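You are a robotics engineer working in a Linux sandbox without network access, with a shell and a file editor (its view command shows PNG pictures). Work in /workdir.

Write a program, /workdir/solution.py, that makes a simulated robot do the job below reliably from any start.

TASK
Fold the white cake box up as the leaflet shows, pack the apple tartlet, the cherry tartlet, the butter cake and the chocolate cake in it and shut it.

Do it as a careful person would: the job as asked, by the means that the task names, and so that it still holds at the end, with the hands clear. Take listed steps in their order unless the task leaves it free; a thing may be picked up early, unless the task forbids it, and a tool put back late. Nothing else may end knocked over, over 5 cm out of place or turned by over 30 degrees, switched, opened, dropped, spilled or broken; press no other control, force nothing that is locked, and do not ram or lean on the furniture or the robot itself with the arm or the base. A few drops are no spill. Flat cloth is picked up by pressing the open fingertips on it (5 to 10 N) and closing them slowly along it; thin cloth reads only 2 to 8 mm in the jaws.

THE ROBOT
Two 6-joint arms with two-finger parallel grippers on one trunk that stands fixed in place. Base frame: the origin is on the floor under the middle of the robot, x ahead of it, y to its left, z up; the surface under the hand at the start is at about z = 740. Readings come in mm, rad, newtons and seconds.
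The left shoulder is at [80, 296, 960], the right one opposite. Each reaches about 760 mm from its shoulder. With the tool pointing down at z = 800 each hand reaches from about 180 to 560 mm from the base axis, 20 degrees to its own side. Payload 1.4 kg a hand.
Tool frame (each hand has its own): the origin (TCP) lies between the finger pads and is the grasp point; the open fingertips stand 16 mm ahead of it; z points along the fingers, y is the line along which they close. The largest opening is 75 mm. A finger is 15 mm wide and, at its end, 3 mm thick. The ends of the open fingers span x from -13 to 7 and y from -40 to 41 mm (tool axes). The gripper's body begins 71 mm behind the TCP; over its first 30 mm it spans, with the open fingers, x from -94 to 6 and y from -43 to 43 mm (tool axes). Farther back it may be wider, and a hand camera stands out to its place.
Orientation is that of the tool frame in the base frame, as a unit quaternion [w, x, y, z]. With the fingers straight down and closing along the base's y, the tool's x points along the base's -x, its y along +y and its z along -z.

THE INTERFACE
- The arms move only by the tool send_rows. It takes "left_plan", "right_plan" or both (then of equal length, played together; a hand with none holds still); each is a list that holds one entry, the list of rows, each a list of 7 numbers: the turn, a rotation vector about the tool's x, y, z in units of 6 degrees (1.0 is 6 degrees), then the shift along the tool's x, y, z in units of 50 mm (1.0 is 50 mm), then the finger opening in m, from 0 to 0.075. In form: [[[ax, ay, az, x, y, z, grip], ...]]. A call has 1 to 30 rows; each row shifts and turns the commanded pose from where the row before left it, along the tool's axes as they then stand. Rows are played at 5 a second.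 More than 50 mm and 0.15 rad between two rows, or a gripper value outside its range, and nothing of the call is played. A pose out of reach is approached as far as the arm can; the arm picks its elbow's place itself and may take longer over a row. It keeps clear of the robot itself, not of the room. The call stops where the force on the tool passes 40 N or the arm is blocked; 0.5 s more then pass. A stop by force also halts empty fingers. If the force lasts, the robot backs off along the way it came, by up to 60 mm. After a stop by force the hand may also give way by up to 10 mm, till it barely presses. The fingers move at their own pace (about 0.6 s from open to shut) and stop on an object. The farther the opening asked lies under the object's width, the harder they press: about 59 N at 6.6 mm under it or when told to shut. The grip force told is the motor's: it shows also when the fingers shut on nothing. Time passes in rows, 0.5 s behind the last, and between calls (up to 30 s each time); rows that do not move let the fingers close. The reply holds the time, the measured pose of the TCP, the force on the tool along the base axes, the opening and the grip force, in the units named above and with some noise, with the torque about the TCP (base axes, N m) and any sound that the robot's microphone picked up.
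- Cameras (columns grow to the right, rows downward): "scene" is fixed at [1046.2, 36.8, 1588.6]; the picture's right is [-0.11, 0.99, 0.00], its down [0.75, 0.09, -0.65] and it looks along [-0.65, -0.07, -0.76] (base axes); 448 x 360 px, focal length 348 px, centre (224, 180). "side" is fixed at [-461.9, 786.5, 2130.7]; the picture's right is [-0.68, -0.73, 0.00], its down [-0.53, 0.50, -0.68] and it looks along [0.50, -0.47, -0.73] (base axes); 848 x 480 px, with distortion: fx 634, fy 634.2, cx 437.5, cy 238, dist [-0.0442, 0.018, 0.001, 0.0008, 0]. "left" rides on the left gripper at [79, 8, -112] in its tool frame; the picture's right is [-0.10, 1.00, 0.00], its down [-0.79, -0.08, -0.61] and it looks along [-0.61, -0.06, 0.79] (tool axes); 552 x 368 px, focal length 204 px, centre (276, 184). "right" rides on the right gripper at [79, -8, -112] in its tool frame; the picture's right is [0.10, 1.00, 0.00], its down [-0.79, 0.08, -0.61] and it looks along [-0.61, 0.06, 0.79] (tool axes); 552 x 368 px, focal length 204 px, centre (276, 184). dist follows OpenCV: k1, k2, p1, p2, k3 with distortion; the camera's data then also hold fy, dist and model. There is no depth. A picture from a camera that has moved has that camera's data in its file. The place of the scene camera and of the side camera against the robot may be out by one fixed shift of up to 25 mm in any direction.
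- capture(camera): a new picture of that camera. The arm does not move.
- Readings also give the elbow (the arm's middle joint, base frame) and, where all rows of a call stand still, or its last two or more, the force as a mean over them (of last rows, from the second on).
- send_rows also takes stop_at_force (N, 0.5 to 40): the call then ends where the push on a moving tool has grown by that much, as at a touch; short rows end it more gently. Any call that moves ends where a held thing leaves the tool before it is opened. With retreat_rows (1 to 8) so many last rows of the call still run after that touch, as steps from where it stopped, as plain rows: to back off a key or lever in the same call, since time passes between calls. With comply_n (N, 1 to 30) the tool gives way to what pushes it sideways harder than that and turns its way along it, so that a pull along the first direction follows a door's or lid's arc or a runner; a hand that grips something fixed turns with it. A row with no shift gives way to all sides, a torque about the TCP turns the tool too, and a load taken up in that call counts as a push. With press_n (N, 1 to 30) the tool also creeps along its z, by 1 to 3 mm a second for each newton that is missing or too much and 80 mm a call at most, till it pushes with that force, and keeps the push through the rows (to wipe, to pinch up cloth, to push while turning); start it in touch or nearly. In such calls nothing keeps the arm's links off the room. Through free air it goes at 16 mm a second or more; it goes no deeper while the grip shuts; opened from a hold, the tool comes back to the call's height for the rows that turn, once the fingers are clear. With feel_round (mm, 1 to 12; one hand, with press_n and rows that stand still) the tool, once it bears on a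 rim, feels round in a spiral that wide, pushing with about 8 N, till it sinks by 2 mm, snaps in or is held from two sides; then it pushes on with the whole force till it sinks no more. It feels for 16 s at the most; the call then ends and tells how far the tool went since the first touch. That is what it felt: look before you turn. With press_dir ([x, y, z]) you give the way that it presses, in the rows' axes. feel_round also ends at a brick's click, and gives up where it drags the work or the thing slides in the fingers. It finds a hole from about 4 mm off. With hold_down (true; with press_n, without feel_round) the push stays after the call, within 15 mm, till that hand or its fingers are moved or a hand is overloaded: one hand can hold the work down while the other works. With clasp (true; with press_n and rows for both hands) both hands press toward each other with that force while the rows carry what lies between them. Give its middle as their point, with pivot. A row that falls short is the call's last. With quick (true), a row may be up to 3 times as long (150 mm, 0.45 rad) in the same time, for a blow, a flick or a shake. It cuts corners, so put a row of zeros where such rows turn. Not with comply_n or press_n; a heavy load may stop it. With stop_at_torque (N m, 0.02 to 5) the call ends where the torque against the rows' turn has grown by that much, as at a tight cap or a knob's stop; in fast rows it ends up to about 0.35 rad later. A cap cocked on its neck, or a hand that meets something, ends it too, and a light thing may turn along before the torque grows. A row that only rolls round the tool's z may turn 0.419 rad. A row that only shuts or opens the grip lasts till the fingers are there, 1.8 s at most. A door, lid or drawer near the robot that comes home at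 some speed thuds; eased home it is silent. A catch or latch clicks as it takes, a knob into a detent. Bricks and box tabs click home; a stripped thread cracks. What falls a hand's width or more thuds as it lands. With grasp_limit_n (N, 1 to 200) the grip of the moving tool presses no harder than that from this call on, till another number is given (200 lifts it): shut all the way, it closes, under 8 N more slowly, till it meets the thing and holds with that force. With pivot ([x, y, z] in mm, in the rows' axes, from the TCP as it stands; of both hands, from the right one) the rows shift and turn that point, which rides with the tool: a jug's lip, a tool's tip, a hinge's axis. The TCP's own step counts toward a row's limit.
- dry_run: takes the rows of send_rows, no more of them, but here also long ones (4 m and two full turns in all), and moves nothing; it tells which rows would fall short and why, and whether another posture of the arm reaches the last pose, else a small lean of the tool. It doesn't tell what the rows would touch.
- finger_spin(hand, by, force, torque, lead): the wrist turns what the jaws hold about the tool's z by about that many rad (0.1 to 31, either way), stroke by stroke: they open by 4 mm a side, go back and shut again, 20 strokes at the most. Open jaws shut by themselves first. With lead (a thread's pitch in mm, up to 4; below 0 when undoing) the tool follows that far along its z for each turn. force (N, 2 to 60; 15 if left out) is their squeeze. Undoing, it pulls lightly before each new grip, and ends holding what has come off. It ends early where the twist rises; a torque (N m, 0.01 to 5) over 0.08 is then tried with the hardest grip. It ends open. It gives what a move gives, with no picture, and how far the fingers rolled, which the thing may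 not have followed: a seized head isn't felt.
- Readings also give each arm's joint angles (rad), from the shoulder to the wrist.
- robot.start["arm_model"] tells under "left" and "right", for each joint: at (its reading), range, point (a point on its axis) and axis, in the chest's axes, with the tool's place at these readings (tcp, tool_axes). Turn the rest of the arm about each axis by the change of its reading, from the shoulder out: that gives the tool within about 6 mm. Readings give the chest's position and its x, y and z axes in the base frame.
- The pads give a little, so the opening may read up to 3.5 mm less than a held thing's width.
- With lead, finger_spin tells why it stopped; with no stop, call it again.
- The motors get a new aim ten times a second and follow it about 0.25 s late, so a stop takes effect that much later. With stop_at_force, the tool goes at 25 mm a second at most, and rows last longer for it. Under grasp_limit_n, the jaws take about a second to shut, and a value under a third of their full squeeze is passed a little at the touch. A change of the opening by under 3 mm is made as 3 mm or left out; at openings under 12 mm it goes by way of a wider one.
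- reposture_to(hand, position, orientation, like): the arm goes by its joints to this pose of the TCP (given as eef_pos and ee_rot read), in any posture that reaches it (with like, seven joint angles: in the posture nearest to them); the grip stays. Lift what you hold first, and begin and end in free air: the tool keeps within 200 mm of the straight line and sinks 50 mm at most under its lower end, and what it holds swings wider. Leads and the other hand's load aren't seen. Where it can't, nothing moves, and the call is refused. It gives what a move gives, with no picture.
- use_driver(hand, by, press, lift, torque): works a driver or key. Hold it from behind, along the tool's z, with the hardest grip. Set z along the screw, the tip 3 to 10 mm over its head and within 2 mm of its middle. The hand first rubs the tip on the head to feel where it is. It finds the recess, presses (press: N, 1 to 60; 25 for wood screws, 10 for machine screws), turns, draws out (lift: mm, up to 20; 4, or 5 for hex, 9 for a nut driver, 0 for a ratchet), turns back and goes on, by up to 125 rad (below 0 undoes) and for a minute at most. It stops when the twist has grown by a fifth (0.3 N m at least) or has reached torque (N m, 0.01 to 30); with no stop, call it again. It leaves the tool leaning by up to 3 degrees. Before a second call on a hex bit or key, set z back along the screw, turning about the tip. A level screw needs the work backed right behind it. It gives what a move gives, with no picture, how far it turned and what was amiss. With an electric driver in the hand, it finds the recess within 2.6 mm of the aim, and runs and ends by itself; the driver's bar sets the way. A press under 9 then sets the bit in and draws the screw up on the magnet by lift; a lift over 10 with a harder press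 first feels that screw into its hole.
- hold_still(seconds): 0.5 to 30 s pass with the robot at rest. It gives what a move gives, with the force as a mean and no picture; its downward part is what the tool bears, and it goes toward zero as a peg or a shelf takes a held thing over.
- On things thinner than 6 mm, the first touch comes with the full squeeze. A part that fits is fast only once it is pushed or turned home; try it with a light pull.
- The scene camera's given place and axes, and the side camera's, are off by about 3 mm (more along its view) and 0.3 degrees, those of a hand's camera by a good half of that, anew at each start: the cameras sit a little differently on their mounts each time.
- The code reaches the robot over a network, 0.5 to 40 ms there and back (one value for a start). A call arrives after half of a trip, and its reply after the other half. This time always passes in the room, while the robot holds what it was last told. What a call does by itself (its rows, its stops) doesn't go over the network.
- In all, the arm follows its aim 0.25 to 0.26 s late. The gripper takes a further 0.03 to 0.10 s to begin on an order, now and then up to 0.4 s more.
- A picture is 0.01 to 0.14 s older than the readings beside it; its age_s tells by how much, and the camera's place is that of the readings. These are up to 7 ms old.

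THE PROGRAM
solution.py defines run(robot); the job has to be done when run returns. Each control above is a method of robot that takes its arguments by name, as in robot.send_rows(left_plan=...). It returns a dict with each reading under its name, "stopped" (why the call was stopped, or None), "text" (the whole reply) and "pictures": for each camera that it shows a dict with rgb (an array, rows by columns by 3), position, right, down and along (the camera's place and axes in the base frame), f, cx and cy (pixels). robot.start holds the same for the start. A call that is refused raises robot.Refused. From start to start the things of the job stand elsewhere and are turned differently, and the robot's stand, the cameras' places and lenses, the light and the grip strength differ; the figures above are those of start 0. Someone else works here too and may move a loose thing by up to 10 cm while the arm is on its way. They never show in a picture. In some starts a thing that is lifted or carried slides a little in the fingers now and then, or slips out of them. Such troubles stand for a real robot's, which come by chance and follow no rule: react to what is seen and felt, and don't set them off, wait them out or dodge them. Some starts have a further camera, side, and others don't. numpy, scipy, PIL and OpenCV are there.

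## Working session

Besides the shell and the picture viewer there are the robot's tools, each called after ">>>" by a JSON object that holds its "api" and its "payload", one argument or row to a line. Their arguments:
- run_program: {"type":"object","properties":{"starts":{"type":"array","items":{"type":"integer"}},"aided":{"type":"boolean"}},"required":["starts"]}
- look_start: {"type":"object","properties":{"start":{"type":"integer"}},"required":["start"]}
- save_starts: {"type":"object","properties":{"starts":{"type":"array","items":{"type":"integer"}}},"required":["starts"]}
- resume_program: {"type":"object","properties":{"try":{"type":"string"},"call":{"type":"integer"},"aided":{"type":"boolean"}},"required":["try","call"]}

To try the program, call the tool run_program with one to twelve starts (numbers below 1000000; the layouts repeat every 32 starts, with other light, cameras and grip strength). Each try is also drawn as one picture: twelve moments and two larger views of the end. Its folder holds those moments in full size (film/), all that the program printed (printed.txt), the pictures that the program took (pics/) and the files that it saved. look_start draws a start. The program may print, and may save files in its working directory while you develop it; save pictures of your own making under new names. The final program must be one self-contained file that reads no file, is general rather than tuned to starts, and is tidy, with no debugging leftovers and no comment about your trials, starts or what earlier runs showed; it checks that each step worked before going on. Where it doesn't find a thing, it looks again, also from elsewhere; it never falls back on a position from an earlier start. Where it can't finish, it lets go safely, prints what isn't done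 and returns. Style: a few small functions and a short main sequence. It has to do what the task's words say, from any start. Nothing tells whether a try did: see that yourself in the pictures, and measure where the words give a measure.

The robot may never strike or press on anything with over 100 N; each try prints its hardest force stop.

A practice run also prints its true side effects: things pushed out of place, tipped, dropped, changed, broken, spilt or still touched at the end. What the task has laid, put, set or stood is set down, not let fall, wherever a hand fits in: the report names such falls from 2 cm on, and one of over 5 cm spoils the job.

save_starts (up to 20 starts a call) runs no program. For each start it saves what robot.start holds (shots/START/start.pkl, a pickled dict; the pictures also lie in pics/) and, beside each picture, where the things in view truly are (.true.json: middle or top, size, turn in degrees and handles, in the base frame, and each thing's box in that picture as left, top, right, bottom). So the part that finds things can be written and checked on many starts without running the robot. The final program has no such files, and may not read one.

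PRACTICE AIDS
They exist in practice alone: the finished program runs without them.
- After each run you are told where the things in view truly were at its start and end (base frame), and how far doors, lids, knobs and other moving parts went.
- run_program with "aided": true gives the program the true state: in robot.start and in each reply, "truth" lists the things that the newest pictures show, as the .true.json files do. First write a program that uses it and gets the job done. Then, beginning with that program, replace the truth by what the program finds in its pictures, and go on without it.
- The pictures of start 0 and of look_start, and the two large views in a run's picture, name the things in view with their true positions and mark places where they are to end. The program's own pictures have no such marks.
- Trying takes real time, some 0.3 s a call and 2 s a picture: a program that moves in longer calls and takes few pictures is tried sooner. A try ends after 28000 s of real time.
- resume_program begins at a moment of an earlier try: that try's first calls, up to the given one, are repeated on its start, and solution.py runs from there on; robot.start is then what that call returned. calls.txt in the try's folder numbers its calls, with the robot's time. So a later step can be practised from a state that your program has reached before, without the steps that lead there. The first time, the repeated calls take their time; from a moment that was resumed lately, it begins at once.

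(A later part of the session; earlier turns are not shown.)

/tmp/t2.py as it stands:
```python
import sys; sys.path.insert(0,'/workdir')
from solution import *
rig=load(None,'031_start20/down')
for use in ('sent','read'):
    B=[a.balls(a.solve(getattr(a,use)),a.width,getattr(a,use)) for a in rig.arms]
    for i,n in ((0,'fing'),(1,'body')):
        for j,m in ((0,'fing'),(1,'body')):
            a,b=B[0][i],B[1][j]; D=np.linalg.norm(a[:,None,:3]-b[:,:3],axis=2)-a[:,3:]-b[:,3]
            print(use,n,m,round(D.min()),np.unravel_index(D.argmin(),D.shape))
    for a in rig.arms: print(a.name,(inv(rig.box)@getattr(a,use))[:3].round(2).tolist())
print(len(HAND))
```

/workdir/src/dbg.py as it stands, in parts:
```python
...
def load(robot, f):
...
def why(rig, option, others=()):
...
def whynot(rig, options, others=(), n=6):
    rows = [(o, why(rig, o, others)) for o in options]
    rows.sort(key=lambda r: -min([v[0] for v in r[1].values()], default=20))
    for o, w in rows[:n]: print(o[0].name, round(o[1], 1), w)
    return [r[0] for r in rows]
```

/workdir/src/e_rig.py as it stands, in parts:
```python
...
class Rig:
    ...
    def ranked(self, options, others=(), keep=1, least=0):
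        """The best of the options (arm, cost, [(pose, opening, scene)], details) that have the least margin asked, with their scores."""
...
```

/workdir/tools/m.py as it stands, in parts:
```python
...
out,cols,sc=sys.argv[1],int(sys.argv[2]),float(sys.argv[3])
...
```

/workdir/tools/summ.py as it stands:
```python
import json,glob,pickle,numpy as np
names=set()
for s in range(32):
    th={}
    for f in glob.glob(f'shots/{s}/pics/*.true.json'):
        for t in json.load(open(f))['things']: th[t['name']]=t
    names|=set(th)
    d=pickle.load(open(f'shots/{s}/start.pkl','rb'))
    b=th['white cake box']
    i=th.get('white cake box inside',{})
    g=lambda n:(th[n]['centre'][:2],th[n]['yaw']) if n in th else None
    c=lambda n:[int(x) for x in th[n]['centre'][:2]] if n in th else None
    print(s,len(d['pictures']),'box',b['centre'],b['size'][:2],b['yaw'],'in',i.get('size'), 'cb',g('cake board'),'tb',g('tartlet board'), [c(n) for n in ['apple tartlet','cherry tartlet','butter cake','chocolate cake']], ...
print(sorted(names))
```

```bash
cd /workdir && sed -n 260,500p src/f_ops.py; cat dev/g10.py tools/t2.py tools/mapx.py tools/dry.py tools/b2.sh
```

```text
    """Ways to pinch a panel and follow it through the states. Shutting the fingers twists it to the first of them."""
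    now, words = now or rig.angles, panel.split()
    ahead, parts = abs(states[0].get(panel, 0) - now.get(panel, 0)), DOUBLE if panel == 'front' else [panel]
    mirror = [SIGN.get(words[0], 1), -1 if 'front' in words else 1, 1]
    picks = [states[k] for k in np.unique(np.linspace(0, len(states) - 1, 6).astype(int))]
    frames = [(panel_poses(rig.box, state)[panel], rig.scene(parts, **state)) for state in picks]
    now, scene = panel_poses(rig.box, now)[panel], rig.scene(parts, **now)
    square_on, width = np.cross(PANELS[panel][2], Z), width + 0.5 * ahead
    for spot, lean, flip in itertools.product(spots or SPOTS[words[-1]], leans, (1, -1)):
        spot = np.r_[spot, 0][:3] * mirror
        G = tool_at(spot, facing(Z, square_on, lean, flip))
        T = tool_at(apply(now, spot), (frames[0][0] @ G)[:3, :3])
        stations = [(backed(T, by), width, scene) for by in (45, 0)] + [(P @ G, 3, scene) for P, scene in frames]
        for arm in rig.arms:
            yield arm, ahead / 8, stations, panel, G, states


def follow(rig, grasp, *stops, push=NO_PUSH, helper=None):
    states = sweep(rig.angles, *stops)
    frames = [panel_poses(rig.box, state) for state in states]
    push = np.array([push * F['lid'][:3, 2] for F in frames]) if np.isscalar(push) else push
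    rig.together({way[0]: ([F[way[3]] @ way[4] for F in frames], None, force) for way, force in ((grasp, push), (helper, -0.5 * push - 2 * Z)) if way})
    rig.angles = states[-1]


def pinch(rig, grasp, free, moved=(0.5, 0.2)):
    arm, _, stations, panel, G, states = grasp
    rig.travel(arm, *stations[0][:2])
    if free is not None:
        rig.look(arm, moved, free)
    spot = apply(panel_poses(rig.box, rig.angles)[panel] @ G, TIP)
    rig.angles[panel] = max(rig.angles.get(panel, 0), states[0].get(panel, 0))
    end = panel_poses(rig.box, rig.angles)[panel] @ G
    T = tool_at(spot, end[:3, :3])
    shut = line(T, end, 6)
    rig.move(arm, line(arm.true(arm.aim), backed(T, 35)) + line(backed(T, 35), T, 8))
    rig.move(arm, shut + shut[-1:] * 3, np.r_[np.linspace(arm.grip, 14, len(shut)), 0, 0, 0])
    peek(rig, 'pinched', arm)
    if arm.width < 1:
        raise Trouble(f'missed the {panel}')
    arm.bite = inv(panel_poses(rig.box, rig.angles)[panel]) @ arm.true()


def release(rig, arm, width=STRADDLE):
    T = arm.true(arm.aim)
    rig.move(arm, [T] * 2 + line(T, backed(T, 45)), width)


def crease(rig, grasp):
    """Bend the pinched panel as planned, let the crease set, ease it back and let go."""
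    arm, _, _, panel, _, states = grasp
    top = states[-1][panel]
    follow(rig, grasp, {panel: top}); peek(rig, 'bent', arm)
    rig.robot.hold_still(seconds=6 if top > 140 else 2)
    follow(rig, grasp, {panel: max(KEEPS * top, states[0].get(panel, 0))})
    release(rig, arm, STRADDLE + max(0, rig.angles[panel] - KEEPS * top))
    rig.angles[panel] = KEEPS * top


def tuck(rig, ear):
    """Fold an ear in till it stays square to its side."""
    side, s = PANELS[ear][0], SIGN[ear.split()[0]]
    spots = [(-s * x, y) for x in (0, 60) for y in (-150, -100, -45, 0, 45, 100, 150, 200)]
    now = {**rig.angles, side: min(rig.angles[side], 86)}
    ways = lambda: ((arm, cost + (156 - top) / 2, *rest) for top in (156, 151) for ahead in (10, 30, 50)
                    for arm, cost, *rest in pinching(rig, ear, sweep({**now, ear: now.get(ear, 0) + ahead}, {ear: top}),
                                                     [a + b for a in (-90, 90) for b in (0, -10, 10, -20, 20, -30, 30)]))
    grasp = prepare(rig, 'fold the ' + ear, ways, spots, 14, (390, 0, -90))
    log('plan   top', grasp[5][0][ear], grasp[5][-1][ear])
    pinch(rig, grasp, {ear: 10, side: 2})
    crease(rig, grasp); peek(rig, 'folded', grasp[0])


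CHAIN = 'front', 'top', 'inner'
BACK_OF_FLOOR = list(itertools.product((-30, -10, 10, 30), (20, 42)))


def tip_forward(rig):
    """Hold the front wall down and tip the box up by a side, so that the wall stays raised."""
    states = sweep(rig.angles, {'pitch': 46, 'front': 46})
    ways = lambda: (way for hand in SIGN for way in pinching(rig, hand + ' side', states, range(-40, 41, 10), spots=[(110, 20), (110, 45)]))
    grasp = prepare(rig, 'tip the box forward', ways, list(itertools.product((0, -45, 45), (-97, -106))), 24, (420, 0, -90))
    pinch(rig, grasp, {grasp[3]: 3})
    follow(rig, grasp, states[-1], push=3 * Z); peek(rig, 'tipped', grasp[0])
    rig.robot.hold_still(seconds=4)
    follow(rig, grasp, {'pitch': 27, 'front': 27}, push=Z); peek(rig, 'back', grasp[0])
    let_go(rig)
    follow(rig, grasp, {'pitch': 0}); peek(rig, 'down', grasp[0])
    release(rig, grasp[0])
    rig.look(grasp[0], (3, 1.5), {'front': 5})


def rolling(rig, states, pushes):
    """Ways for the back of one finger to push the front wall up and the inner wall over, while the other opens to come down outside."""
    frames = [panel_poses(np.eye(4), state)['inner'] for state in states]
    widths = [np.interp(state['top'], (15, 48), (12, 48)) for state in states]
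    scenes = {k: rig.scene(('floor', *CHAIN), **states[k]) for k in np.linspace(0, len(states) - 1, 7).astype(int)}
    for arm, x, lean, flip in itertools.product(rig.arms, (0, 45, -45), (0, -15, 15, -30, 30), (1, -1)):
        R, path = facing(Y, -Z, lean, flip), []
        for F, state, width in zip(frames, states, widths):
            roll = turn(X, np.interp(state['front'], (45, 90), (6, 0)))
            finger = roll @ unit([0, 0.21, 1])
            inward = F[:3, 1] if np.cross(finger, F[:3, 1])[0] > 0 else -finger
            edge = apply(F, [x, -174.5 if x else -171.5, -SKIN])
            path.append(tool_at(edge + ((17 if x else 14) - 5 * abs(R[2, 0])) * inward, roll @ R, TIP + flip * (width / 2 + 2) * Y))
        home = tool_at([x, -70.5, 3.5 + 5 * abs(R[2, 0])], R)
        stations = [(pose([0, -14, up]) @ path[0], 0) for up in (35, 0)] + [(path[k], k) for k in scenes] + [(home, len(path) - 1)]
        yield arm, abs(lean) / 4, [(rig.box @ T, widths[k], scenes[k], rig.box[:3, :3] @ pushes[k]) for T, k in stations], path, home, widths


def roll_over(rig):
    stops = (rig.angles['front'], 0, 0), (rig.angles['front'] + 18, 7, 6), (90, 7, 6), (90, 90, 10), (90, 90, 25)
    states = sweep(*(dict(zip(CHAIN, stop)) for stop in stops), step=3.5)
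    frames = [panel_poses(np.eye(4), state)['inner'] for state in states]
    total = np.array([sum(state.values()) for state in states])
    forces = np.interp(total, (total[0], total[0] + 25, 103, 115, 190, 195), (0, 2.6, 2.2, 4.6, 5.4, 7))
    pushes = [force * F[:3, 2] - F[:3, 1] * np.interp(a, (55, 85), (-force, 0)) for force, F, a in zip(forces, frames, total)]
    option = prepare(rig, 'roll the front wall over', lambda: rolling(rig, states, pushes), BACK_OF_FLOOR, 17, (420, 0, -90))
    arm, _, stations, path, home, widths = option
    rig.travel(arm, *stations[0][:2])
    rig.look(arm, free={'front': 5}); peek(rig, 'behind', arm)
    rows = [(pose([0, y, z]) @ path[0], NO_PUSH, 12) for y, z in ((-14, 24), (-14, 12), (-14, 0), (-10, 0), (-5, 0))] + list(zip(path, pushes, widths))
    steer(rig, arm, rows); peek(rig, 'rolled', arm)
    top = path[-1][2, 3] - home[2, 3]
    steer(rig, arm, [(pose([0, 13, top]) @ home, [0, 1, -8], 36)] * 2
          + [(pose([0, 13, up]) @ home, [0, 2, -9], 36) for up in np.linspace(top, 0, 12)] + [(pose(13 * Y) @ home, [0, 2, -3], 36)]); peek(rig, 'down', arm)
    steer(rig, arm, [(pose(max(w - 10, 0) / 2 * Y) @ home, [0, 2, -1], w) for w in (32, 28, 24, 20, 16, 12, 8, 4, 0, 0, 0)]); peek(rig, 'squeezed', arm)
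    rig.angles.update(dict.fromkeys(CHAIN, 90))
    steer(rig, arm, [(pose(up * Z) @ home, NO_PUSH, 24) for up in (0, 0, 10, 25, 40, 55, 68)])
    rig.look(arm, (4, 2))
    top = pose([0, 1.5, 48]) @ home
    steer(rig, arm, [(pose(up * Z) @ top, -force * Z, 0) for up, force in ((20, 0), (20, 0), (12, 0), (6, 0), (2, 0), (0, 3), (0, 8), (0, 14), (0, 20), (0, 26), (0, 30))]); peek(rig, 'pressed', arm)
    rig.robot.hold_still(seconds=3)
    steer(rig, arm, [(pose(up * Z) @ top, -force * Z) for up, force in ((0, 20), (0, 10), (0, 0), (15, 0), (30, 0))]); peek(rig, 'locked', arm)


WALL = [(x, 95, 3.5) for x in (0, 55, -55)]


def braced(rig, holds, states):
    """The holds, checked also against where the other hand takes the box."""
    scenes = {}
    for arm, cost, stations, panel, *rest in holds:
        if panel not in scenes:
            scenes[panel] = [rig.scene(DOUBLE if panel == 'front' else [panel], **state) for state in states]
        yield arm, cost, stations + [(*stations[2][:2], scene) for scene in scenes[panel]], panel, *rest


def carried(rig, grasp):
    """Update the box's place and pitch from where the hand that pinches it has got to."""
    arm, _, _, panel, _, _ = grasp
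    poses = panel_poses(rig.box, rig.angles)
    floor = arm.true() @ inv(arm.bite) @ inv(poses[panel]) @ poses['floor']
    yaw = np.degrees(np.arctan2(floor[1, 0], floor[0, 0]))
    rig.place = np.r_[(apply(floor, -74 * Y) + turn(Z, yaw) @ (74 * Y))[:2], rig.place[2] + wrap(yaw - rig.place[2])]
    pitched = {'pitch': np.degrees(np.arcsin(floor[2, 1]))} if rig.angles.get('pitch') else {}
    rig.angles = {name: a for name, a in rig.angles.items() if name in PANELS} | pitched


def fold_flap(rig):
    """One hand tips the box by its front wall so that the other can take the flap by one end, stand the lid up with it, and fold it."""
    tipped = {**rig.angles, 'pitch': 26}
    states = sweep(tipped, {'pitch': 0, 'back': 50}, {'back': 90}, {'back': 55}, {'flap': 95})
    ways = lambda: (way for s in (1, -1) for way in pinching(rig, 'flap', states, s * np.arange(40, 111, 10), [(-s * 56, 285)], tipped, 60))
    holds = lambda: braced(rig, pinching(rig, 'front', sweep(rig.angles, tipped), range(-45, 46, 15), WALL), [{'back': 90, 'lid': 10}])
    grasp, hold = prepare(rig, 'fold the flap', ways, holds, wish=(405, -20, -70))
    arm = grasp[0]
    pinch(rig, hold, {})
    follow(rig, hold, {'pitch': 28}, push=-1.5 * Z); peek(rig, 'tipped', hold[0])
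    carried(rig, hold); log('   carried', rig.place, rig.angles['pitch'])
    pinch(rig, grasp, None)
    follow(rig, grasp, {'pitch': 0, 'back': 50}, {'back': 92}, push=2, helper=hold); peek(rig, 'upright', arm)
    rig.robot.hold_still(seconds=6)
    follow(rig, grasp, {'back': 55}, helper=hold); peek(rig, 'ajar', arm)
    follow(rig, grasp, {'flap': 95}, push=-1.2); peek(rig, 'bent', arm)
    rig.robot.hold_still(seconds=4)
    follow(rig, grasp, {'flap': 55})
    release(rig, arm); peek(rig, 'free', arm)
    carried(rig, hold)
    release(rig, hold[0])


def shutting(rig, states):
    """Ways for the open hand to push the lid over with one fingertip, so that the other ends behind the back wall."""
    frames = [panel_poses(np.eye(4), state)['lid'] for state in states]
    total = [state['back'] + state.get('lid', 0) for state in states]
    arms = np.interp(total, (95, 135), (118, 55))
    scenes = {k: rig.scene(('back', 'lid', 'flap', 'right wing', 'left wing', 'right back ear', 'left back ear'), **states[k]) for k in np.linspace(0, len(states) - 1, 7).astype(int)}
    pushes = [0.23e3 / (s + 47 * (state['back'] < 90)) * min(1, 0.3 + (a - total[0]) / 35) * F[:3, 2] for F, s, a, state in zip(frames, arms, total, states)]
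    for arm, lean, flip in itertools.product(rig.arms, (0, -12, 12, -24, 24), (1, -1)):
        R = turn(X, -29) @ facing(Y, -Z, lean, flip)
        path = [tool_at(apply(F, [0, 120.7 + s, -SKIN - 5 * abs(R[2, 0])]), R, TIP - flip * 38 * Y) for F, s in zip(frames, arms)]
        stations = [(pose([0, 30, up]) @ path[0], 0) for up in (45, 0)] + [(path[k], k) for k in scenes]
        yield arm, abs(lean) / 3, [(rig.box @ T, 72, scenes[k]) for T, k in stations], path, pushes, flip


def tucking(rig, arm, states):
    """Ways for the shut fingers to push the flap in."""
    frames = [panel_poses(np.eye(4), state)['flap'] for state in states]
    scenes = {k: rig.scene(('lid', 'flap', *DOUBLE), **states[k]) for k in (0, len(states) - 1)}
    for lean, flip in itertools.product((0, -12, 12, -24, 24), (1, -1)):
        R = turn(X, 15) @ facing(Y, -Z, lean, flip)
        path = [tool_at(apply(F, [0, 259 + 27 - 5 * abs(R[2, 0]), -SKIN]), R, TIP + flip * 2 * Y) for F in frames]
        stations = [(pose([0, -15, 35]) @ path[0], 0)] + [(path[k], k) for k in scenes]
        yield arm, abs(lean) / 3, [(rig.box @ T, 0, scenes[k]) for T, k in stations], path, [F[:3, 2] for F in frames]


def shut(rig):
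    states = sweep(rig.angles, {'back': 90, 'lid': 8}, {'lid': 58}, {'lid': 67}, step=4)
    flaps = sweep(states[-1], {'flap': 112}, step=4)
    holds = lambda: braced(rig, (way for hand in SIGN for way in pinching(rig, hand + ' side', [rig.angles], SIGN[hand] * np.array([-20, -35, -50]), [(113, -30), (113, -45)])), states[-8:-3:2])
    option, hold = prepare(rig, 'shut the lid', lambda: shutting(rig, states), holds, wish=(390, 0, 0))
    arm, _, stations, path, pushes, flip = option
    helper = hold[0]
    pinch(rig, hold, {})
    rig.travel(arm, *stations[0][:2]); peek(rig, 'behind', arm)
    rows = [(pose([0, y, z]) @ path[0], NO_PUSH) for y, z in ((30, 30), (30, 15), (30, 0), (20, 0), (10, 0))] + list(zip(path, pushes))
    steer(rig, arm, rows[:16]); peek(rig, 'up', arm)
    steer(rig, arm, rows[16:23]); peek(rig, 'over', arm)
    steer(rig, arm, rows[23:-3]); peek(rig, 'over', arm)
    rig.angles = states[-4]
    carried(rig, hold)
    release(rig, helper, 20); peek(rig, 'let go', arm)
    steer(rig, arm, rows[-3:]); peek(rig, 'ajar', arm)
    rig.angles = states[-1]
    best = rig.ranked(tucking(rig, helper, flaps), rig.body(arm))
    if not best:
        raise Trouble('no way to tuck the flap in')
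    _, _, stations, arc, normals = best[0][1]
    rig.travel(helper, *stations[0][:2]); peek(rig, 'front', helper)
    rig.tmp = rig.arms.index(arm), path, pushes, flip, arc, normals, flaps; save(rig, 'ajar')
def run(robot):
    rig = load(robot, '038_start20/bentr')
    fold_flap(rig); cheat(rig); save(rig, 'flap')
    shut(rig)
from mapx import *
rig=load(None,'038_start20/bentr'); rig.things={}; rig.holder=None
def prep(rig, what, ways, spots=(), force=15, wish=None):
    print(what, rig.place)
    for score,o in rig.ranked(list(ways()),keep=3):
        swept,sent=rig.swept(o); print(' option',o[0].name,o[3],round(score,1), 'z',o[2][1][0][:3,2].round(2),'x',o[2][1][0][:3,0].round(2), why(rig,o))
        hs=[h for h in spots() if h[0] is not o[0]]
        whynot(rig,hs,swept,n=1)
    raise Got
S.prepare=prep
base=dict(rig.angles)
for f,ang,pl in ((fold_flap,{},(400,0,-75)),(fold_flap,{},(400,-30,-55)),(fold_flap,{},(370,0,-90))):
    rig.angles={**base,**ang}; rig.place=np.array(pl)
    try: f(rig)
    except Got: pass
"""feasibility maps: from mapx import *; show(state, [(fn, angles)...], yaws, xs, ys)"""
import sys,time,os; sys.path.insert(0,'/workdir')
os.environ['OMP_NUM_THREADS'] = os.environ['OPENBLAS_NUM_THREADS'] = '1'
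import solution as S
from solution import *
from multiprocessing import Pool
class Got(Exception): pass
def prep(rig, what, ways, spots=(), force=15, wish=None):
    for least in (8,0):
        p=best_pair(rig, ways(), spots, force, least)
        if p: raise Got((p[0][0].name[0].upper() if least else p[0][0].name[0])+f'{min(p[0][1],9):.0f}')
    raise Got('--')
S.prepare=prep
G={}
def row(a):
    yaw,x=a; out=[]; rig=G['rig']
    for y in G['ys']:
        rig.place=np.array([x,y,yaw]); s=''
        for f,ang in G['jobs']:
            rig.angles={**G['base'],**ang}
            try: f(rig)
            except Got as g: s+=str(g)
        out.append(s)
    return f'{yaw:5} {x} '+' '.join(out)
def show(state,jobs,yaws,xs,ys=(-120,-60,0,60,120)):
    rig=load(None,state); rig.things={}; rig.holder=None
    for a in rig.arms: a.errors=Arm.TYPICAL.copy()
    G.update(rig=rig,jobs=jobs,ys=ys,base=dict(rig.angles))
    with Pool(2) as p:
        for r in p.imap(row,[(yaw,x) for yaw in yaws for x in xs]): print(r,flush=True)
"""Run solution.run without physics: python3 tools/dry.py [-v] layouts..."""
import sys, time, pickle, json, glob, os
os.environ['OMP_NUM_THREADS'] = os.environ['OPENBLAS_NUM_THREADS'] = '1'
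sys.path.insert(0, '/workdir')
import numpy as np, solution as S
from multiprocessing import Pool
class Fake:
    Refused = Exception
    def __init__(self, n):
        self.start = pickle.load(open(f'/workdir/shots/{n}/start.pkl', 'rb'))
        self.start['truth'] = [t for f in glob.glob(f'/workdir/shots/{n}/pics/*.true.json') for t in json.load(open(f))['things']]
        self.t = 0
    def hold_still(self, seconds): self.t += seconds; return {}
def play(self, plans, **o):
    for arm, steps in plans.items():
        for q, g, p in steps:
            assert arm.slack(q) > -3, ('out of reach', arm.name, np.degrees(q))
            arm.aim = arm.q = q; arm.grip = g; arm.width = max(g, 2.2)
        arm.read = arm.chain(arm.q)[0]
    self.robot.r.t += 0.2 * len(steps) + 0.5
    return True
S.Rig.play = play
S.Rig.look = lambda *a, **k: True
S.peek = S.cheat = S.save = lambda *a, **k: None
if hasattr(S, 'dry_setup'): S.dry_setup(S)
V = '-v' in sys.argv
def one(n):
    out = []
    S.log = lambda *a: out.append(' '.join(str(round(float(v))) if isinstance(v, (float, np.floating)) else str(v) for v in a)) if str(a[0]).startswith('plan') else None
    r = Fake(n); t = time.time()
    try: S.run(r); end = 'ok'
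    except S.Trouble as e: end = 'TROUBLE ' + str(e)
    return f'{n}: {end} sim {r.t:.0f}s cpu {time.time() - t:.0f}s' + (''.join('\n    ' + o for o in out) if V else '')
ns = [int(a) for a in sys.argv[1:] if a != '-v'] or range(32)
with Pool(2) as p:
    for line in p.imap(one, ns): print(line, flush=True)
#!/bin/bash
cd /workdir; cat src/[a-h]_*.py src/dbg.py "$@" > solution.py; python3 -c "import solution"
```

```bash
cd /workdir && cat src/d_vis.py; cat dev/g2.py dev/g3.py dev/g5.py dev/g6.py dev/g9.py; ls start0 start0/pics
```

```text
def camera_pose(pic):
    return pose(pic['position'], square([pic['right'], pic['down'], pic['along']]).T)
def pixels(pic, d):
    z = np.maximum(d[..., 2], 5.0)
    x, y = d[..., 0] / z, d[..., 1] / z
    if 'dist' in pic:
        k1, k2, p1, p2, k3 = pic['dist']
        r = np.minimum(x * x + y * y, 3.0)
        g = 1 + k1 * r + k2 * r * r + k3 * r ** 3
        x, y = x * g + 2 * p1 * x * y + p2 * (r + 2 * x * x), y * g + p1 * (r + 2 * y * y) + 2 * p2 * x * y
    return np.stack([pic['f'] * x + pic['cx'] - 0.5, pic.get('fy', pic['f']) * y + pic['cy'] - 0.5], -1)
def rim(outline, step=4.0):
    pts, outs = [], []
    P = np.array(outline, float)
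    for a, b in zip(P, np.roll(P, -1, 0)):
        n = int(np.linalg.norm(b - a) / step)
        for k in range(n):
            pts.append([*(a + (b - a) * (k + 0.5) / n), 0])
            outs.append([*((b - a) / np.linalg.norm(b - a)), 0])
    return np.array(pts), np.array(outs)
RIMS = {n: rim(p[3]) for n, p in PANELS.items()}
RIMS['floor'] = tuple(np.vstack(z) for z in zip(RIMS['floor'], *map(rim, SLOTS)))
def sample(img, uv):
    uv = uv.astype(np.float32)
    return cv2.remap(img, uv[..., 0], uv[..., 1], cv2.INTER_LINEAR, borderMode=cv2.BORDER_REPLICATE)
def silhouette(pic, V, angles):
    """Mask of the box seen by a camera; V takes box coordinates to the camera's."""
    mask = np.zeros(pic['rgb'].shape[:2], np.uint8)
    for name, T in panel_poses(np.eye(4), angles).items():
        for z in (-1.5, 0, 1.5):
            rings = [PANELS[name][3]] + (SLOTS if name == 'floor' else [])
            polys = [np.clip(pixels(pic, apply(V @ T, [(x, y, z) for x, y in r])), -2e4, 2e4) for r in rings]
            cv2.fillPoly(mask, [np.int32(p * 8) for p in polys], 255, shift=3)
    return mask
def outline_points(pic, V, angles):
    """Points of the panels' rims that lie on the box's silhouette: panel, place in it, outward direction in the picture."""
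    mask = silhouette(pic, V, angles)
    h, w = mask.shape
    found = []
    for name, T in panel_poses(np.eye(4), angles).items():
        P, along = RIMS[name]
        for z in (1.5, -1.5):
            Q = P + [0, 0, z]
            d = apply(V @ T, Q)
            uv = pixels(pic, d)
            t = pixels(pic, apply(V @ T, Q + along)) - uv
            t /= np.linalg.norm(t, axis=1)[:, None] + 1e-9
            n = np.c_[t[:, 1], -t[:, 0]]
            n *= np.sign(np.sum(n * (uv - pixels(pic, apply(V @ T, Q - np.cross(along, [0, 0, 1]) - [0, 0, 0.0]))), 1))[:, None]
            other = pixels(pic, apply(V @ T, P - [0, 0, z]))
            ok = (d[:, 2] > 30) & np.all((uv > 4) & (uv < [w - 5, h - 5]), 1) & (np.sum(n * (uv - other), 1) >= 0)
            ok &= sample(mask, (uv + 2.2 * n)[None])[0] < 60
            if ok.any():
                found.append((name, Q[ok], n[ok], z))
    return found
def find_edges(img, uv, n, reach):
    """Offset along each normal of the best step from white card to blue table, and whether there is one."""
    t = np.arange(-reach - 3, reach + 3.01, 0.5)
    c = sample(img, uv[:, None] + n[:, None] * t[None, :, None])
    inner, outer = c[:, :-12], c[:, 12:]
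    blue = lambda v: np.log((v[..., 2] + 8) / (v[..., 0] + 8))
    slope = c[:, 5:-7, 0] - c[:, 7:-5, 0]
    ok = (blue(outer) - blue(inner) > 0.15) & (inner[..., 0] > 1.15 * outer[..., 0]) & (outer[..., 2] > 0.25 * inner[..., 2]) & (inner[..., 2] > 0.75 * inner[..., 0]) & (inner[..., 0] > 60)
    score = np.where(ok, slope, 0) * (1 - 0.5 * (t[6:-6] / reach) ** 2)
    k = np.clip(score.argmax(1), 1, score.shape[1] - 2)
    i = np.arange(len(k))
    a, b, d = slope[i, k - 1], slope[i, k], slope[i, k + 1]
    fine = np.clip(0.25 * (a - d) / np.minimum(a - 2 * b + d, -1e-3), -0.5, 0.5)
    return t[6 + k] + fine, score[i, k] > 6
def fit_outline(pic, C, cover, angles, free, reaches):
    """Lay the model's outline on the picture's. C is the camera's pose in box coordinates, cover its covariance, free the spread of hinges to be measured."""
    img = cv2.GaussianBlur(pic['rgb'].astype(np.float32), (0, 0), 0.7)
    prior = np.diag(np.r_[np.zeros(6), 1 / np.square(list(free.values()))])
    prior[:6, :6] = np.linalg.inv(cover)
    x = np.zeros(len(prior))
    state = lambda x: (inv(nudge(C, x)), {**angles, **{n: angles.get(n, 0) + a for n, a in zip(free, x[6:])}})
    for reach in reaches:
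        pts = outline_points(pic, *state(x))
        if not pts: return None
        def where(x):
            V, a = state(x); Ts = panel_poses(np.eye(4), a)
            return np.vstack([pixels(pic, apply(V @ Ts[name], Q)) for name, Q, _, _ in pts])
        n = np.vstack([p[2] for p in pts]); uv = where(x)
        off, ok = find_edges(img, uv, n, reach)
        if ok.sum() < 20: return None
        J = np.stack([np.sum((where(x + 0.05 * e) - uv) * n, 1) / 0.05 for e in np.eye(len(x))], 1)
        dx = np.zeros(len(x))
        for k in range(8):
            w = 0.5 * ok / (1 + ((off - J @ dx) / max(0.6, reach / (2 + k))) ** 2)
            H = (J.T * w) @ J + prior
            dx = np.linalg.solve(H, (J.T * w) @ off - prior @ x)
        x = x + dx
    r = off - J @ dx
    return dict(x=x, angles=state(x)[1], cover=np.linalg.inv(H), good=int(np.sum(ok & (np.abs(r) < 1.2))), seen=int(ok.sum()), all=len(ok), r=r, ok=ok, uv=where(x))


SIDE_EDGES = [(134, y) for y in (0, 30, -30, 55, -55)]
def run(robot):
    rig = begin(robot)
    calibrate(rig); save(rig, 'cal')
    for side in ('left side', 'right side'):
        pry(rig, side, SIDE_EDGES, [(103, y) for y in (0, -35, 35)]); save(rig, 'pried' + side[0])
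    for side in ('left side', 'right side'):
        bend(rig, side, SIDE_EDGES, [(x, y) for x in (-15, -40) for y in (0, -45, 45)], 158, 4.2); save(rig, 'bent' + side[0])
def run(robot):
    rig = load(robot, '024_start20/bentr')
    cheat(rig)
    for ear in ('right front ear', 'right back ear', 'left front ear', 'left back ear'):
        tuck(rig, ear); cheat(rig); save(rig, ear.replace(' ', '_'))
EARS = ('right front ear', 'right back ear', 'left front ear', 'left back ear')
def run(robot):
    rig = begin(robot)
    rig.angles = {'left side': 85, 'right side': 85, **{e: 91 for e in EARS}}
    tip_forward(rig); roll_over(rig)
def run(robot):
    rig = load(robot, '029_start20/raised')
    roll_over(rig); cheat(rig); save(rig, 'locked')
WING_EDGES = [(121.5, y) for y in (190, 176, 210)]
def run(robot):
    rig = load(robot, '037_start20/priedr')
    for wing in ('left wing', 'right wing'):
        bend(rig, wing, WING_EDGES, [(x, y) for x in (-15, -45) for y in (135, 170, 205)], 160, 4.5, (345, 0, -90)); cheat(rig); save(rig, 'bent' + wing[0])
start0:
pics

start0/pics:
000_left.json
000_left.png
000_right.json
000_right.png
000_scene.json
000_scene.png
000_side.json
000_side.png
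```

View /workdir/start0/pics/000_side.png

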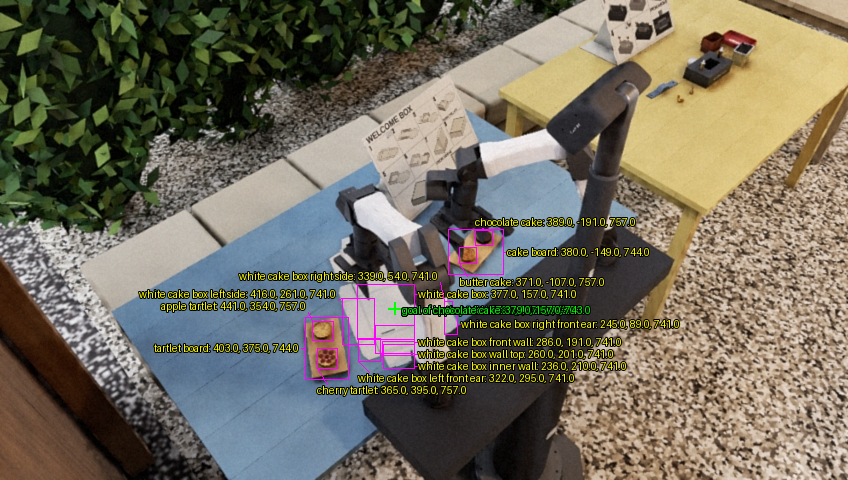

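```bash
cd /workdir && ls runs/038_start20 runs/038_start20/film runs/039_start20 runs/039_start20/film; cat runs/039_start20/log.txt | cut -c1-260; cat tools/m.py; python3 tools/summ.py | head -40
```

```text
runs/038_start20:
bentl.pkl
bentr.pkl
calls.txt
film
film.png
log.txt
look313.pkl
look316.pkl
look329.pkl
look336.pkl
look340.pkl
look353.pkl
pics
printed.txt
solution.py

runs/038_start20/film:
00_541s.png
01_574s.png
02_574s.png
03_605s.png
04_633s.png
05_667s.png
06_667s.png
07_680s.png
08_717s.png
09_730s.png
10_730s.png
11_730s.png

runs/039_start20:
calls.txt
film
film.png
flap.pkl
log.txt
look360.pkl
look366.pkl
look370.pkl
look379.pkl
look396.pkl
pics
printed.txt
solution.py

runs/039_start20/film:
00_633s.png
01_667s.png
02_667s.png
03_703s.png
04_703s.png
05_730s.png
06_730s.png
07_772s.png
08_772s.png
09_804s.png
10_804s.png
11_804s.png
plan move [343.  -5. -91.] [405 -20 -70]
plan move the box right 0.0 hold None
  look360 139 159 390 [-0.1 -0.1 -1.4 -0.  -0.2  0.4] right side:89.1/89.4
 363 pinched off [ 3.9 -1.8 -0.8] [-0.4 -0.1 -0.2] F [0.6 0.  3.4] w 2.2 50.1 oF [-0.8  0.5  0.7] | [341. -11. 741. -90.   0.] fro=89.4 lbe=91.9 ls=89.2 rbe=91.8 rs=89.6 rw=95.8 top=90.2
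  look366 125 149 371 [-0.6  3.2  2.4 -0.1 -0.   0. ] 
 367 moved off [ 2.8 -2.8 -1.4] [-0.8 -0.  -0. ] F [-0.1 -0.2 -0.4] w 34.1 0.1 oF [1.1 1.7 0.2] | [403. -24. 742. -70.   0.] fro=89.4 lbe=91.9 ls=89.2 rbe=91.8 rs=89.6 rw=95.8 top=90.2
plan fold the flap left 0.0 hold front
  look370 145 156 224 [ 2.2  0.9  1.2 -0.1 -0.4 -0.1] 
 373 pinched off [ 2.2 -2.3 -3.3] [-1.   0.5 -0.3] F [0.6 0.5 2.1] w 8.8 49.8 oF [1.  0.5 0.5] | [403. -24. 741. -70.   0.] fro=90.0 lbe=91.9 ls=89.3 rbe=91.7 rs=89.6 top=90.1
 375 tipped off [ 3.7 -6.3 -3.1] [-2.1  0.5 -0.7] F [0.5 0.3 0.7] w 8.8 50.2 oF [0.3 0.3 0.3] | [393. -30. 772. -71.  24.] fro=89.5 lbe=91.9 ls=89.3 rbe=91.7 rs=89.6 top=89.8
RESYNC left [ 0.1 -0.8  1.4 -0.8  0.1  0.5]
  look379 none
 382 pinched off [ 0.8  1.4 -1.1] [-0.   0.1  0.1] F [-1.  -0.4  1.4] w 2.0 50.5 oF [0.6 1.4 0. ] | [393. -30. 772. -71.  24.] fro=89.5 lbe=91.9 ls=89.2 lw=102.3 rbe=91.7 rs=89.6 top=89.8
 384 down off [-5.1  9.6 -5. ] [0.6 0.2 1. ] F [-0.6  3.5 -0.9] w 2.0 49.7 oF [ 0.7 -3.3 -1. ] | [399. -25. 743. -70.   0.] bac=35.2 fro=90.5 lbe=91.9 ls=89.2 lw=102.3 lid=13.5 rbe=91.7 rs=89.6 top=89.9
 387 upright off [-5.5 48.1 29.4] [-2.  -3.7  5.6] F [-1.7  6.   3.6] w 2.4 49.6 oF [-1.1  0.7  5.5] | [400. -22. 742. -66.   0.] fla=16.4 fro=89.5 inn=90.6 ls=89.3 lw=102.2 lid=48.3 rbe=91.7 rs=89.6 rw=95.7 top=90.1
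 390 ajar off [-0.3 -2.   5.9] [ 1.1 -1.3 -1.6] F [-1.2 -1.4  2.2] w 2.2 49.5 oF [2.  1.4 2.8] | [420. -29. 748. -73.   4.] bac=42.4 fla=-11.6 fro=89.5 lbe=92.1 ls=89.3 lw=102.0 lid=45.3 rbe=90.2 rs=89.6 top=88.6
 392 bent off [-1.8  3.6 -1.6] [-1.  -0.2  0.4] F [-1.6 -0.7  1.2] w 2.2 50.0 oF [0.9 1.  2. ] | [416. -28. 747. -73.   3.] fla=80.0 fro=89.5 inn=91.9 lbe=92.1 ls=89.3 lw=102.0 lid=44.7 rbe=90.2 rs=89.6 top=88.7
  look396 38 60 283 [-5.3 10.5  0.8  1.5  1.8  0.4] back:67.8/29.0 lid:24.7/None flap:51.9/43.0
 397 free off [ 0.5  0.9 -3.7] [ 0.3 -0.1 -0.3] F [1.8 1.1 0.1] w 34.1 0.1 oF [0.9 0.8 2.8] | [415. -27. 746. -72.   3.] bac=29.0 fla=43.0 fro=89.5 inn=91.9 lbe=92.1 ls=89.3 lw=102.0 rbe=90.2 rs=89.6 top=88.7
  cheat [413. -27. 741. -71.   0.] fla=43.0 fro=89.4 inn=91.4 lbe=92.1 ls=89.3 lw=102.0 lid=25.4 rbe=90.2 rs=89.6 top=87.7
SAVED flap at call 399
#!/usr/bin/env python3
# montage: m.py out cols scale files...   (file may be name:l,t,r,b  and/or end with @ to turn 180)
import sys
from PIL import Image, ImageDraw
out,cols,sc=sys.argv[1],int(sys.argv[2]),float(sys.argv[3])
ims=[]
for f in sys.argv[4:]:
    t=f.endswith('@'); f=f.rstrip('@')
    n,_,c=f.partition(':')
    m=Image.open(n).convert('RGB')
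    if c: m=m.crop(tuple(map(int,c.split(','))))
    if t: m=m.rotate(180)
    m=m.resize((int(m.width*sc),int(m.height*sc)),Image.LANCZOS)
    ImageDraw.Draw(m).text((3,3),n.split('/')[-1][:-4],fill=(255,255,0))
    ims.append(m)
w=max(m.width for m in ims);h=max(m.height for m in ims)
W=Image.new('RGB',(w*cols,h*((len(ims)+cols-1)//cols)))
for i,m in enumerate(ims): W.paste(m,((i%cols)*w,(i//cols)*h))
W.save('view/'+out+'.png')
0 4 box [377.0, 157.0, 741.0] [173.0, 148.0] -110.0 in [146.0, 111.0] cb ([380.0, -149.0], -168.0) tb ([403.0, 375.0], 62.0) [[441, 354], [365, 395], [371, -107], [389, -191]] 960.0 [1.0, 0.0, 0.0]
1 4 box [429.0, -17.0, 741.0] [173.0, 148.0] -68.0 in [146.0, 111.0] cb None tb ([357.0, 302.0], 4.0) [[360, 259], [354, 345], [531, -291], [531, -377]] 959.9 [1.0, 0.0, 0.0]
2 4 box [473.0, 197.0, 741.0] [173.0, 148.0] -70.0 in [146.0, 111.0] cb ([563.0, -205.0], 40.0) tb ([467.0, 478.0], -161.0) [[453, 519], [481, 438], [591, -238], [536, -172]] 960.1 [1.0, 0.0, 0.0]
3 4 box [408.0, -87.0, 741.0] [173.0, 148.0] -67.0 in [146.0, 111.0] cb None tb ([352.0, 255.0], 154.0) [[370, 294], [333, 216], [507, -286], [554, -359]] 959.9 [1.0, 0.0, 0.0]
4 4 box [468.0, 69.0, 741.0] [173.0, 148.0] 95.0 in [146.0, 111.0] cb ([318.0, -299.0], 154.0) tb None [[266, 327], [351, 339], [337, -260], [299, -338]] 959.9 [1.0, 0.0, 0.0]
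5 4 box [402.0, 20.0, 741.0] [173.0, 148.0] -111.0 in [146.0, 111.0] cb ([365.0, -271.0], 98.0) tb ([467.0, 314.0], -11.0) [[459, 272], [475, 356], [408, -265], [323, -277]] 959.9 [1.0, 0.0, 0.0]
6 4 box [405.0, -21.0, 741.0] [173.0, 148.0] -102.0 in [146.0, 111.0] cb None tb None [[394, 322], [429, 401], [332, -402], [416, -385]] 960.1 [1.0, 0.0, 0.0]
7 4 box [457.0, -94.0, 741.0] [173.0, 148.0] -99.0 in [146.0, 111.0] cb ([410.0, -300.0], 106.0) tb ([376.0, 210.0], -53.0) [[342, 184], [410, 236], [451, -289], [368, -312]] 960.0 [1.0, 0.0, 0.0]
8 4 box [335.0, -4.0, 741.0] [173.0, 148.0] -86.0 in [146.0, 111.0] cb None tb ([301.0, 349.0], 116.0) [[340, 368], [262, 331], [554, -258], [469, -272]] 959.9 [1.0, 0.0, 0.0]
9 4 box [408.0, -30.0, 741.0] [173.0, 148.0] -46.0 in [146.0, 111.0] cb ([362.0, -314.0], 118.0) tb ([283.0, 298.0], -10.0) [[275, 255], [290, 340], [400, -293], [324, -334]] 959.9 [1.0, 0.0, 0.0]
10 4 box [391.0, 61.0, 741.0] [173.0, 148.0] -112.0 in [146.0, 111.0] cb None tb ([359.0, 348.0], -79.0) [[317, 340], [401, 357], [327, -239], [385, -303]] 960.1 [1.0, 0.0, 0.0]
11 4 box [449.0, 70.0, 741.0] [173.0, 148.0] -97.0 in [146.0, 111.0] cb ([437.0, -242.0], 26.0) tb ([498.0, 300.0], -61.0) [[460, 279], [536, 320], [456, -280], [418, -203]] 960.0 [1.0, 0.0, 0.0]
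12 4 box [447.0, -102.0, 741.0] [173.0, 148.0] -57.0 in [146.0, 111.0] cb ([375.0, -416.0], -96.0) tb ([403.0, 185.0], 64.0) [[442, 166], [365, 204], [332, -412], [418, -421]] 959.9 [1.0, 0.0, 0.0]
13 4 box [464.0, 5.0, 741.0] [173.0, 148.0] -60.0 in [146.0, 111.0] cb ([536.0, -260.0], -5.0) tb ([461.0, 367.0], 68.0) [[501, 350], [421, 383], [532, -303], [540, -217]] 959.9 [1.0, 0.0, 0.0]
14 4 box [416.0, 178.0, 741.0] [173.0, 148.0] -73.0 in [146.0, 111.0] cb ([426.0, -164.0], -15.0) tb ([366.0, 414.0], 62.0) [[404, 394], [328, 434], [415, -206], [437, -123]] 959.9 [1.0, 0.0, 0.0]
15 4 box [325.0, 109.0, 741.0] [173.0, 148.0] -98.0 in [146.0, 111.0] cb ([355.0, -137.0], -91.0) tb ([409.0, 419.0], 160.0) [[424, 459], [394, 379], [312, -136], [398, -138]] 959.9 [1.0, 0.0, 0.0]
16 4 box [411.0, -59.0, 741.0] [173.0, 148.0] -57.0 in [146.0, 111.0] cb None tb ([350.0, 287.0], -151.0) [[329, 325], [371, 250], [403, -383], [317, -388]] 960.1 [1.0, 0.0, 0.0]
17 4 box [395.0, 28.0, 741.0] [173.0, 148.0] -55.0 in [146.0, 111.0] cb ([405.0, -295.0], 42.0) tb ([289.0, 308.0], 40.0) [[317, 274], [262, 341], [434, -327], [377, -262]] 960.2 [1.0, 0.0, 0.0]
18 4 box [338.0, 122.0, 741.0] [173.0, 148.0] -99.0 in [146.0, 111.0] cb ([362.0, -191.0], 165.0) tb ([327.0, 394.0], -167.0) [[317, 435], [337, 352], [373, -150], [351, -233]] 960.0 [1.0, 0.0, 0.0]
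19 4 box [383.0, -23.0, 741.0] [173.0, 148.0] -105.0 in [146.0, 111.0] cb ([361.0, -321.0], 14.0) tb None [[405, 346], [461, 281], [371, -363], [350, -279]] 960.0 [1.0, 0.0, 0.0]
20 4 box [403.0, 38.0, 741.0] [173.0, 148.0] -104.0 in [146.0, 111.0] cb None tb ([359.0, 334.0], 1.0) [[360, 291], [359, 377], [294, -331], [380, -324]] 959.9 [1.0, 0.0, 0.0]
21 4 box [520.0, 147.0, 741.0] [173.0, 148.0] 79.0 in [146.0, 111.0] cb ([453.0, -298.0], -20.0) tb None [[630, 418], [547, 439], [438, -338], [468, -258]] 960.0 [1.0, 0.0, 0.0]
22 4 box [386.0, 13.0, 741.0] [173.0, 148.0] 69.0 in [146.0, 111.0] cb ([326.0, -302.0], -149.0) tb None [[351, 392], [339, 307], [303, -265], [348, -339]] 960.0 [1.0, 0.0, 0.0]
23 4 box [490.0, 160.0, 741.0] [173.0, 148.0] -43.0 in [146.0, 111.0] cb ([476.0, -275.0], 122.0) tb ([459.0, 438.0], -39.0) [[432, 404], [486, 471], [512, -252], [439, -298]] 960.1 [1.0, 0.0, 0.0]
24 4 box [408.0, 129.0, 741.0] [173.0, 148.0] -92.0 in [146.0, 111.0] cb None tb ([409.0, 354.0], 114.0) [[448, 372], [369, 337], [425, -272], [349, -232]] 960.2 [1.0, 0.0, 0.0]
25 4 box [401.0, 128.0, 741.0] [173.0, 148.0] -123.0 in [146.0, 111.0] cb ([457.0, -189.0], 72.0) tb None [[551, 314], [535, 399], [498, -202], [416, -175]] 960.2 [1.0, 0.0, 0.0]
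26 4 box [358.0, 48.0, 741.0] [173.0, 148.0] 161.0 in [146.0, 111.0] cb None tb ([368.0, 401.0], -156.0) [[350, 440], [386, 361], [530, -313], [446, -332]] 960.0 [1.0, 0.0, 0.0]
27 4 box [346.0, -85.0, 741.0] [173.0, 148.0] -90.0 in [146.0, 111.0] cb ([327.0, -308.0], -99.0) tb ([318.0, 194.0], 99.0) [[360, 201], [275, 187], [285, -301], [370, -314]] 959.9 [1.0, 0.0, 0.0]
28 4 box [449.0, 65.0, 741.0] [173.0, 148.0] -108.0 in [146.0, 111.0] cb None tb ([539.0, 430.0], -86.0) [[496, 427], [581, 434], [556, -252], [552, -338]] 960.1 [1.0, 0.0, 0.0]
29 4 box [465.0, -44.0, 741.0] [173.0, 148.0] -114.0 in [146.0, 111.0] cb ([370.0, -390.0], -69.0) tb ([360.0, 190.0], 83.0) [[402, 185], [317, 195], [330, -405], [410, -374]] 960.0 [1.0, 0.0, 0.0]
30 4 box [414.0, 112.0, 741.0] [173.0, 148.0] -81.0 in [146.0, 111.0] cb ([448.0, -140.0], -28.0) tb ([412.0, 398.0], 135.0) [[442, 429], [382, 368], [428, -178], [468, -102]] 959.9 [1.0, 0.0, 0.0]
31 4 box [359.0, 65.0, 741.0] [173.0, 148.0] -88.0 in [146.0, 111.0] cb ([387.0, -228.0], -77.0) tb None [[528, 269], [446, 297], [345, -238], [429, -218]] 960.1 [1.0, 0.0, 0.0]
['apple tartlet', 'butter cake', 'cake board', 'cherry tartlet', 'chocolate cake', 'tartlet board', 'white cake box', 'white cake box back wall', 'white cake box front wall', 'white cake box inner wall', 'white cake box inside', 'white cake box left back ear', 'white cake box left front ear', 'white cake box left lid wing', 'white cake box left side', 'white cake box lid', 'white cake box lid flap', 'white cake box right back ear', 'white cake box right front ear', 'white cake box right lid wing', 'white cake box right side', 'white cake box wall top']
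```

```bash
cd /workdir && cat > tools/t2.py <<'EOF'
from mapx import *
rig=load(None,'038_start20/bentr'); rig.things={}; rig.holder=None
def prep(rig, what, ways, spots=(), force=15, wish=None):
    print(what, rig.place)
    W=list(ways())
    whynot(rig,W,n=3)
    for score,o in rig.ranked(W,keep=2):
        swept,sent=rig.swept(o); print(' option',o[0].name,round(score,1), 'z',o[2][1][0][:3,2].round(2),'x',o[2][1][0][:3,0].round(2), why(rig,o))
        hs=[h for h in spots() if h[0] is not o[0]]
        whynot(rig,hs,swept,n=2)
    raise Got
S.prepare=prep
base=dict(rig.angles); print(base)
for f,ang,pl in ((shut,dict(back=55,flap=55),(390,0,0)),(shut,dict(back=55,flap=55),(350,-60,0)),(shut,dict(back=55,flap=55),(380,0,-45))):
    rig.angles={**base,**ang}; rig.place=np.array(pl)
    try: f(rig)
    except Got: pass
EOF
cd tools && python3 t2.py
```

```text
{'left side': 89.2, 'right side': 89.4, 'front': 89.6, 'top': 90.2, 'left front ear': 89.6, 'inner': 88.9, 'right front ear': 89.6, 'right back ear': 91.8, 'back': -0.1, 'left back ear': 91.9, 'left wing': 102.3, 'right wing': 95.8, 'lid': 0.1, 'flap': 0.0}
shut the lid [390   0   0]
left 0.0 {}
left 4.0 {}
left 4.0 {}
 option left 20.0 z [ 0.  -0.5 -0.9] x [-1.  0.  0.] {}
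right 0.0 {'fing-box': (-14, 5), 'other': (20, 5), 'body-box': (-9, 5)}
right 0.0 {'J6': (-10, 5), 'fing-box': (-14, 5), 'body-box': (-9, 5)}
 option left 16.0 z [ 0.2 -0.5 -0.9] x [-1.  -0.1 -0.2] {}
right 0.0 {'fing-box': (-14, 5), 'body-box': (-9, 5)}
right 0.0 {'J6': (-10, 5), 'fing-box': (-14, 5), 'body-box': (-9, 5)}
shut the lid [350 -60   0]
left 0.0 {}
left 4.0 {}
left 4.0 {}
 option left 20.0 z [ 0.  -0.5 -0.9] x [-1.  0.  0.] {}
right 0.0 {'fing-box': (-14, 5), 'other': (20, 5), 'body-box': (-9, 5)}
right 0.0 {'J6': (10, 5), 'fing-box': (-14, 5), 'stand': (19, 1), 'body-box': (-9, 5)}
 option left 16.0 z [ 0.2 -0.5 -0.9] x [-1.  -0.1 -0.2] {}
right 0.0 {'fing-box': (-14, 5), 'body-box': (-9, 5)}
right 0.0 {'J6': (10, 5), 'fing-box': (-14, 5), 'stand': (19, 1), 'body-box': (-9, 5)}
shut the lid [380   0 -45]
left 4.0 {'J7': (-29, 3)}
left 8.0 {'J7': (-29, 1)}
left 0.0 {'J4': (-48, 0), 'J7': (-29, 5)}
```

```bash
cd /workdir && ls runs/039_start20/pics | tail -20; python3 tools/m.py out 2 1 runs/039_start20/film/09_804s.png runs/039_start20/film/07_772s.png; python3 -c "
from PIL import Image; print(Image.open('view/out.png').size)"
```

```text
431_right.json
431_right.png
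436_left.json
436_left.png
439_left.json
439_left.png
441_left.json
441_left.png
444_left.json
444_left.png
447_left.json
447_left.png
449_left.json
449_left.png
453_left.json
453_left.png
454_left.json
454_left.png
456_scene.json
456_scene.png
(1280, 400)
```

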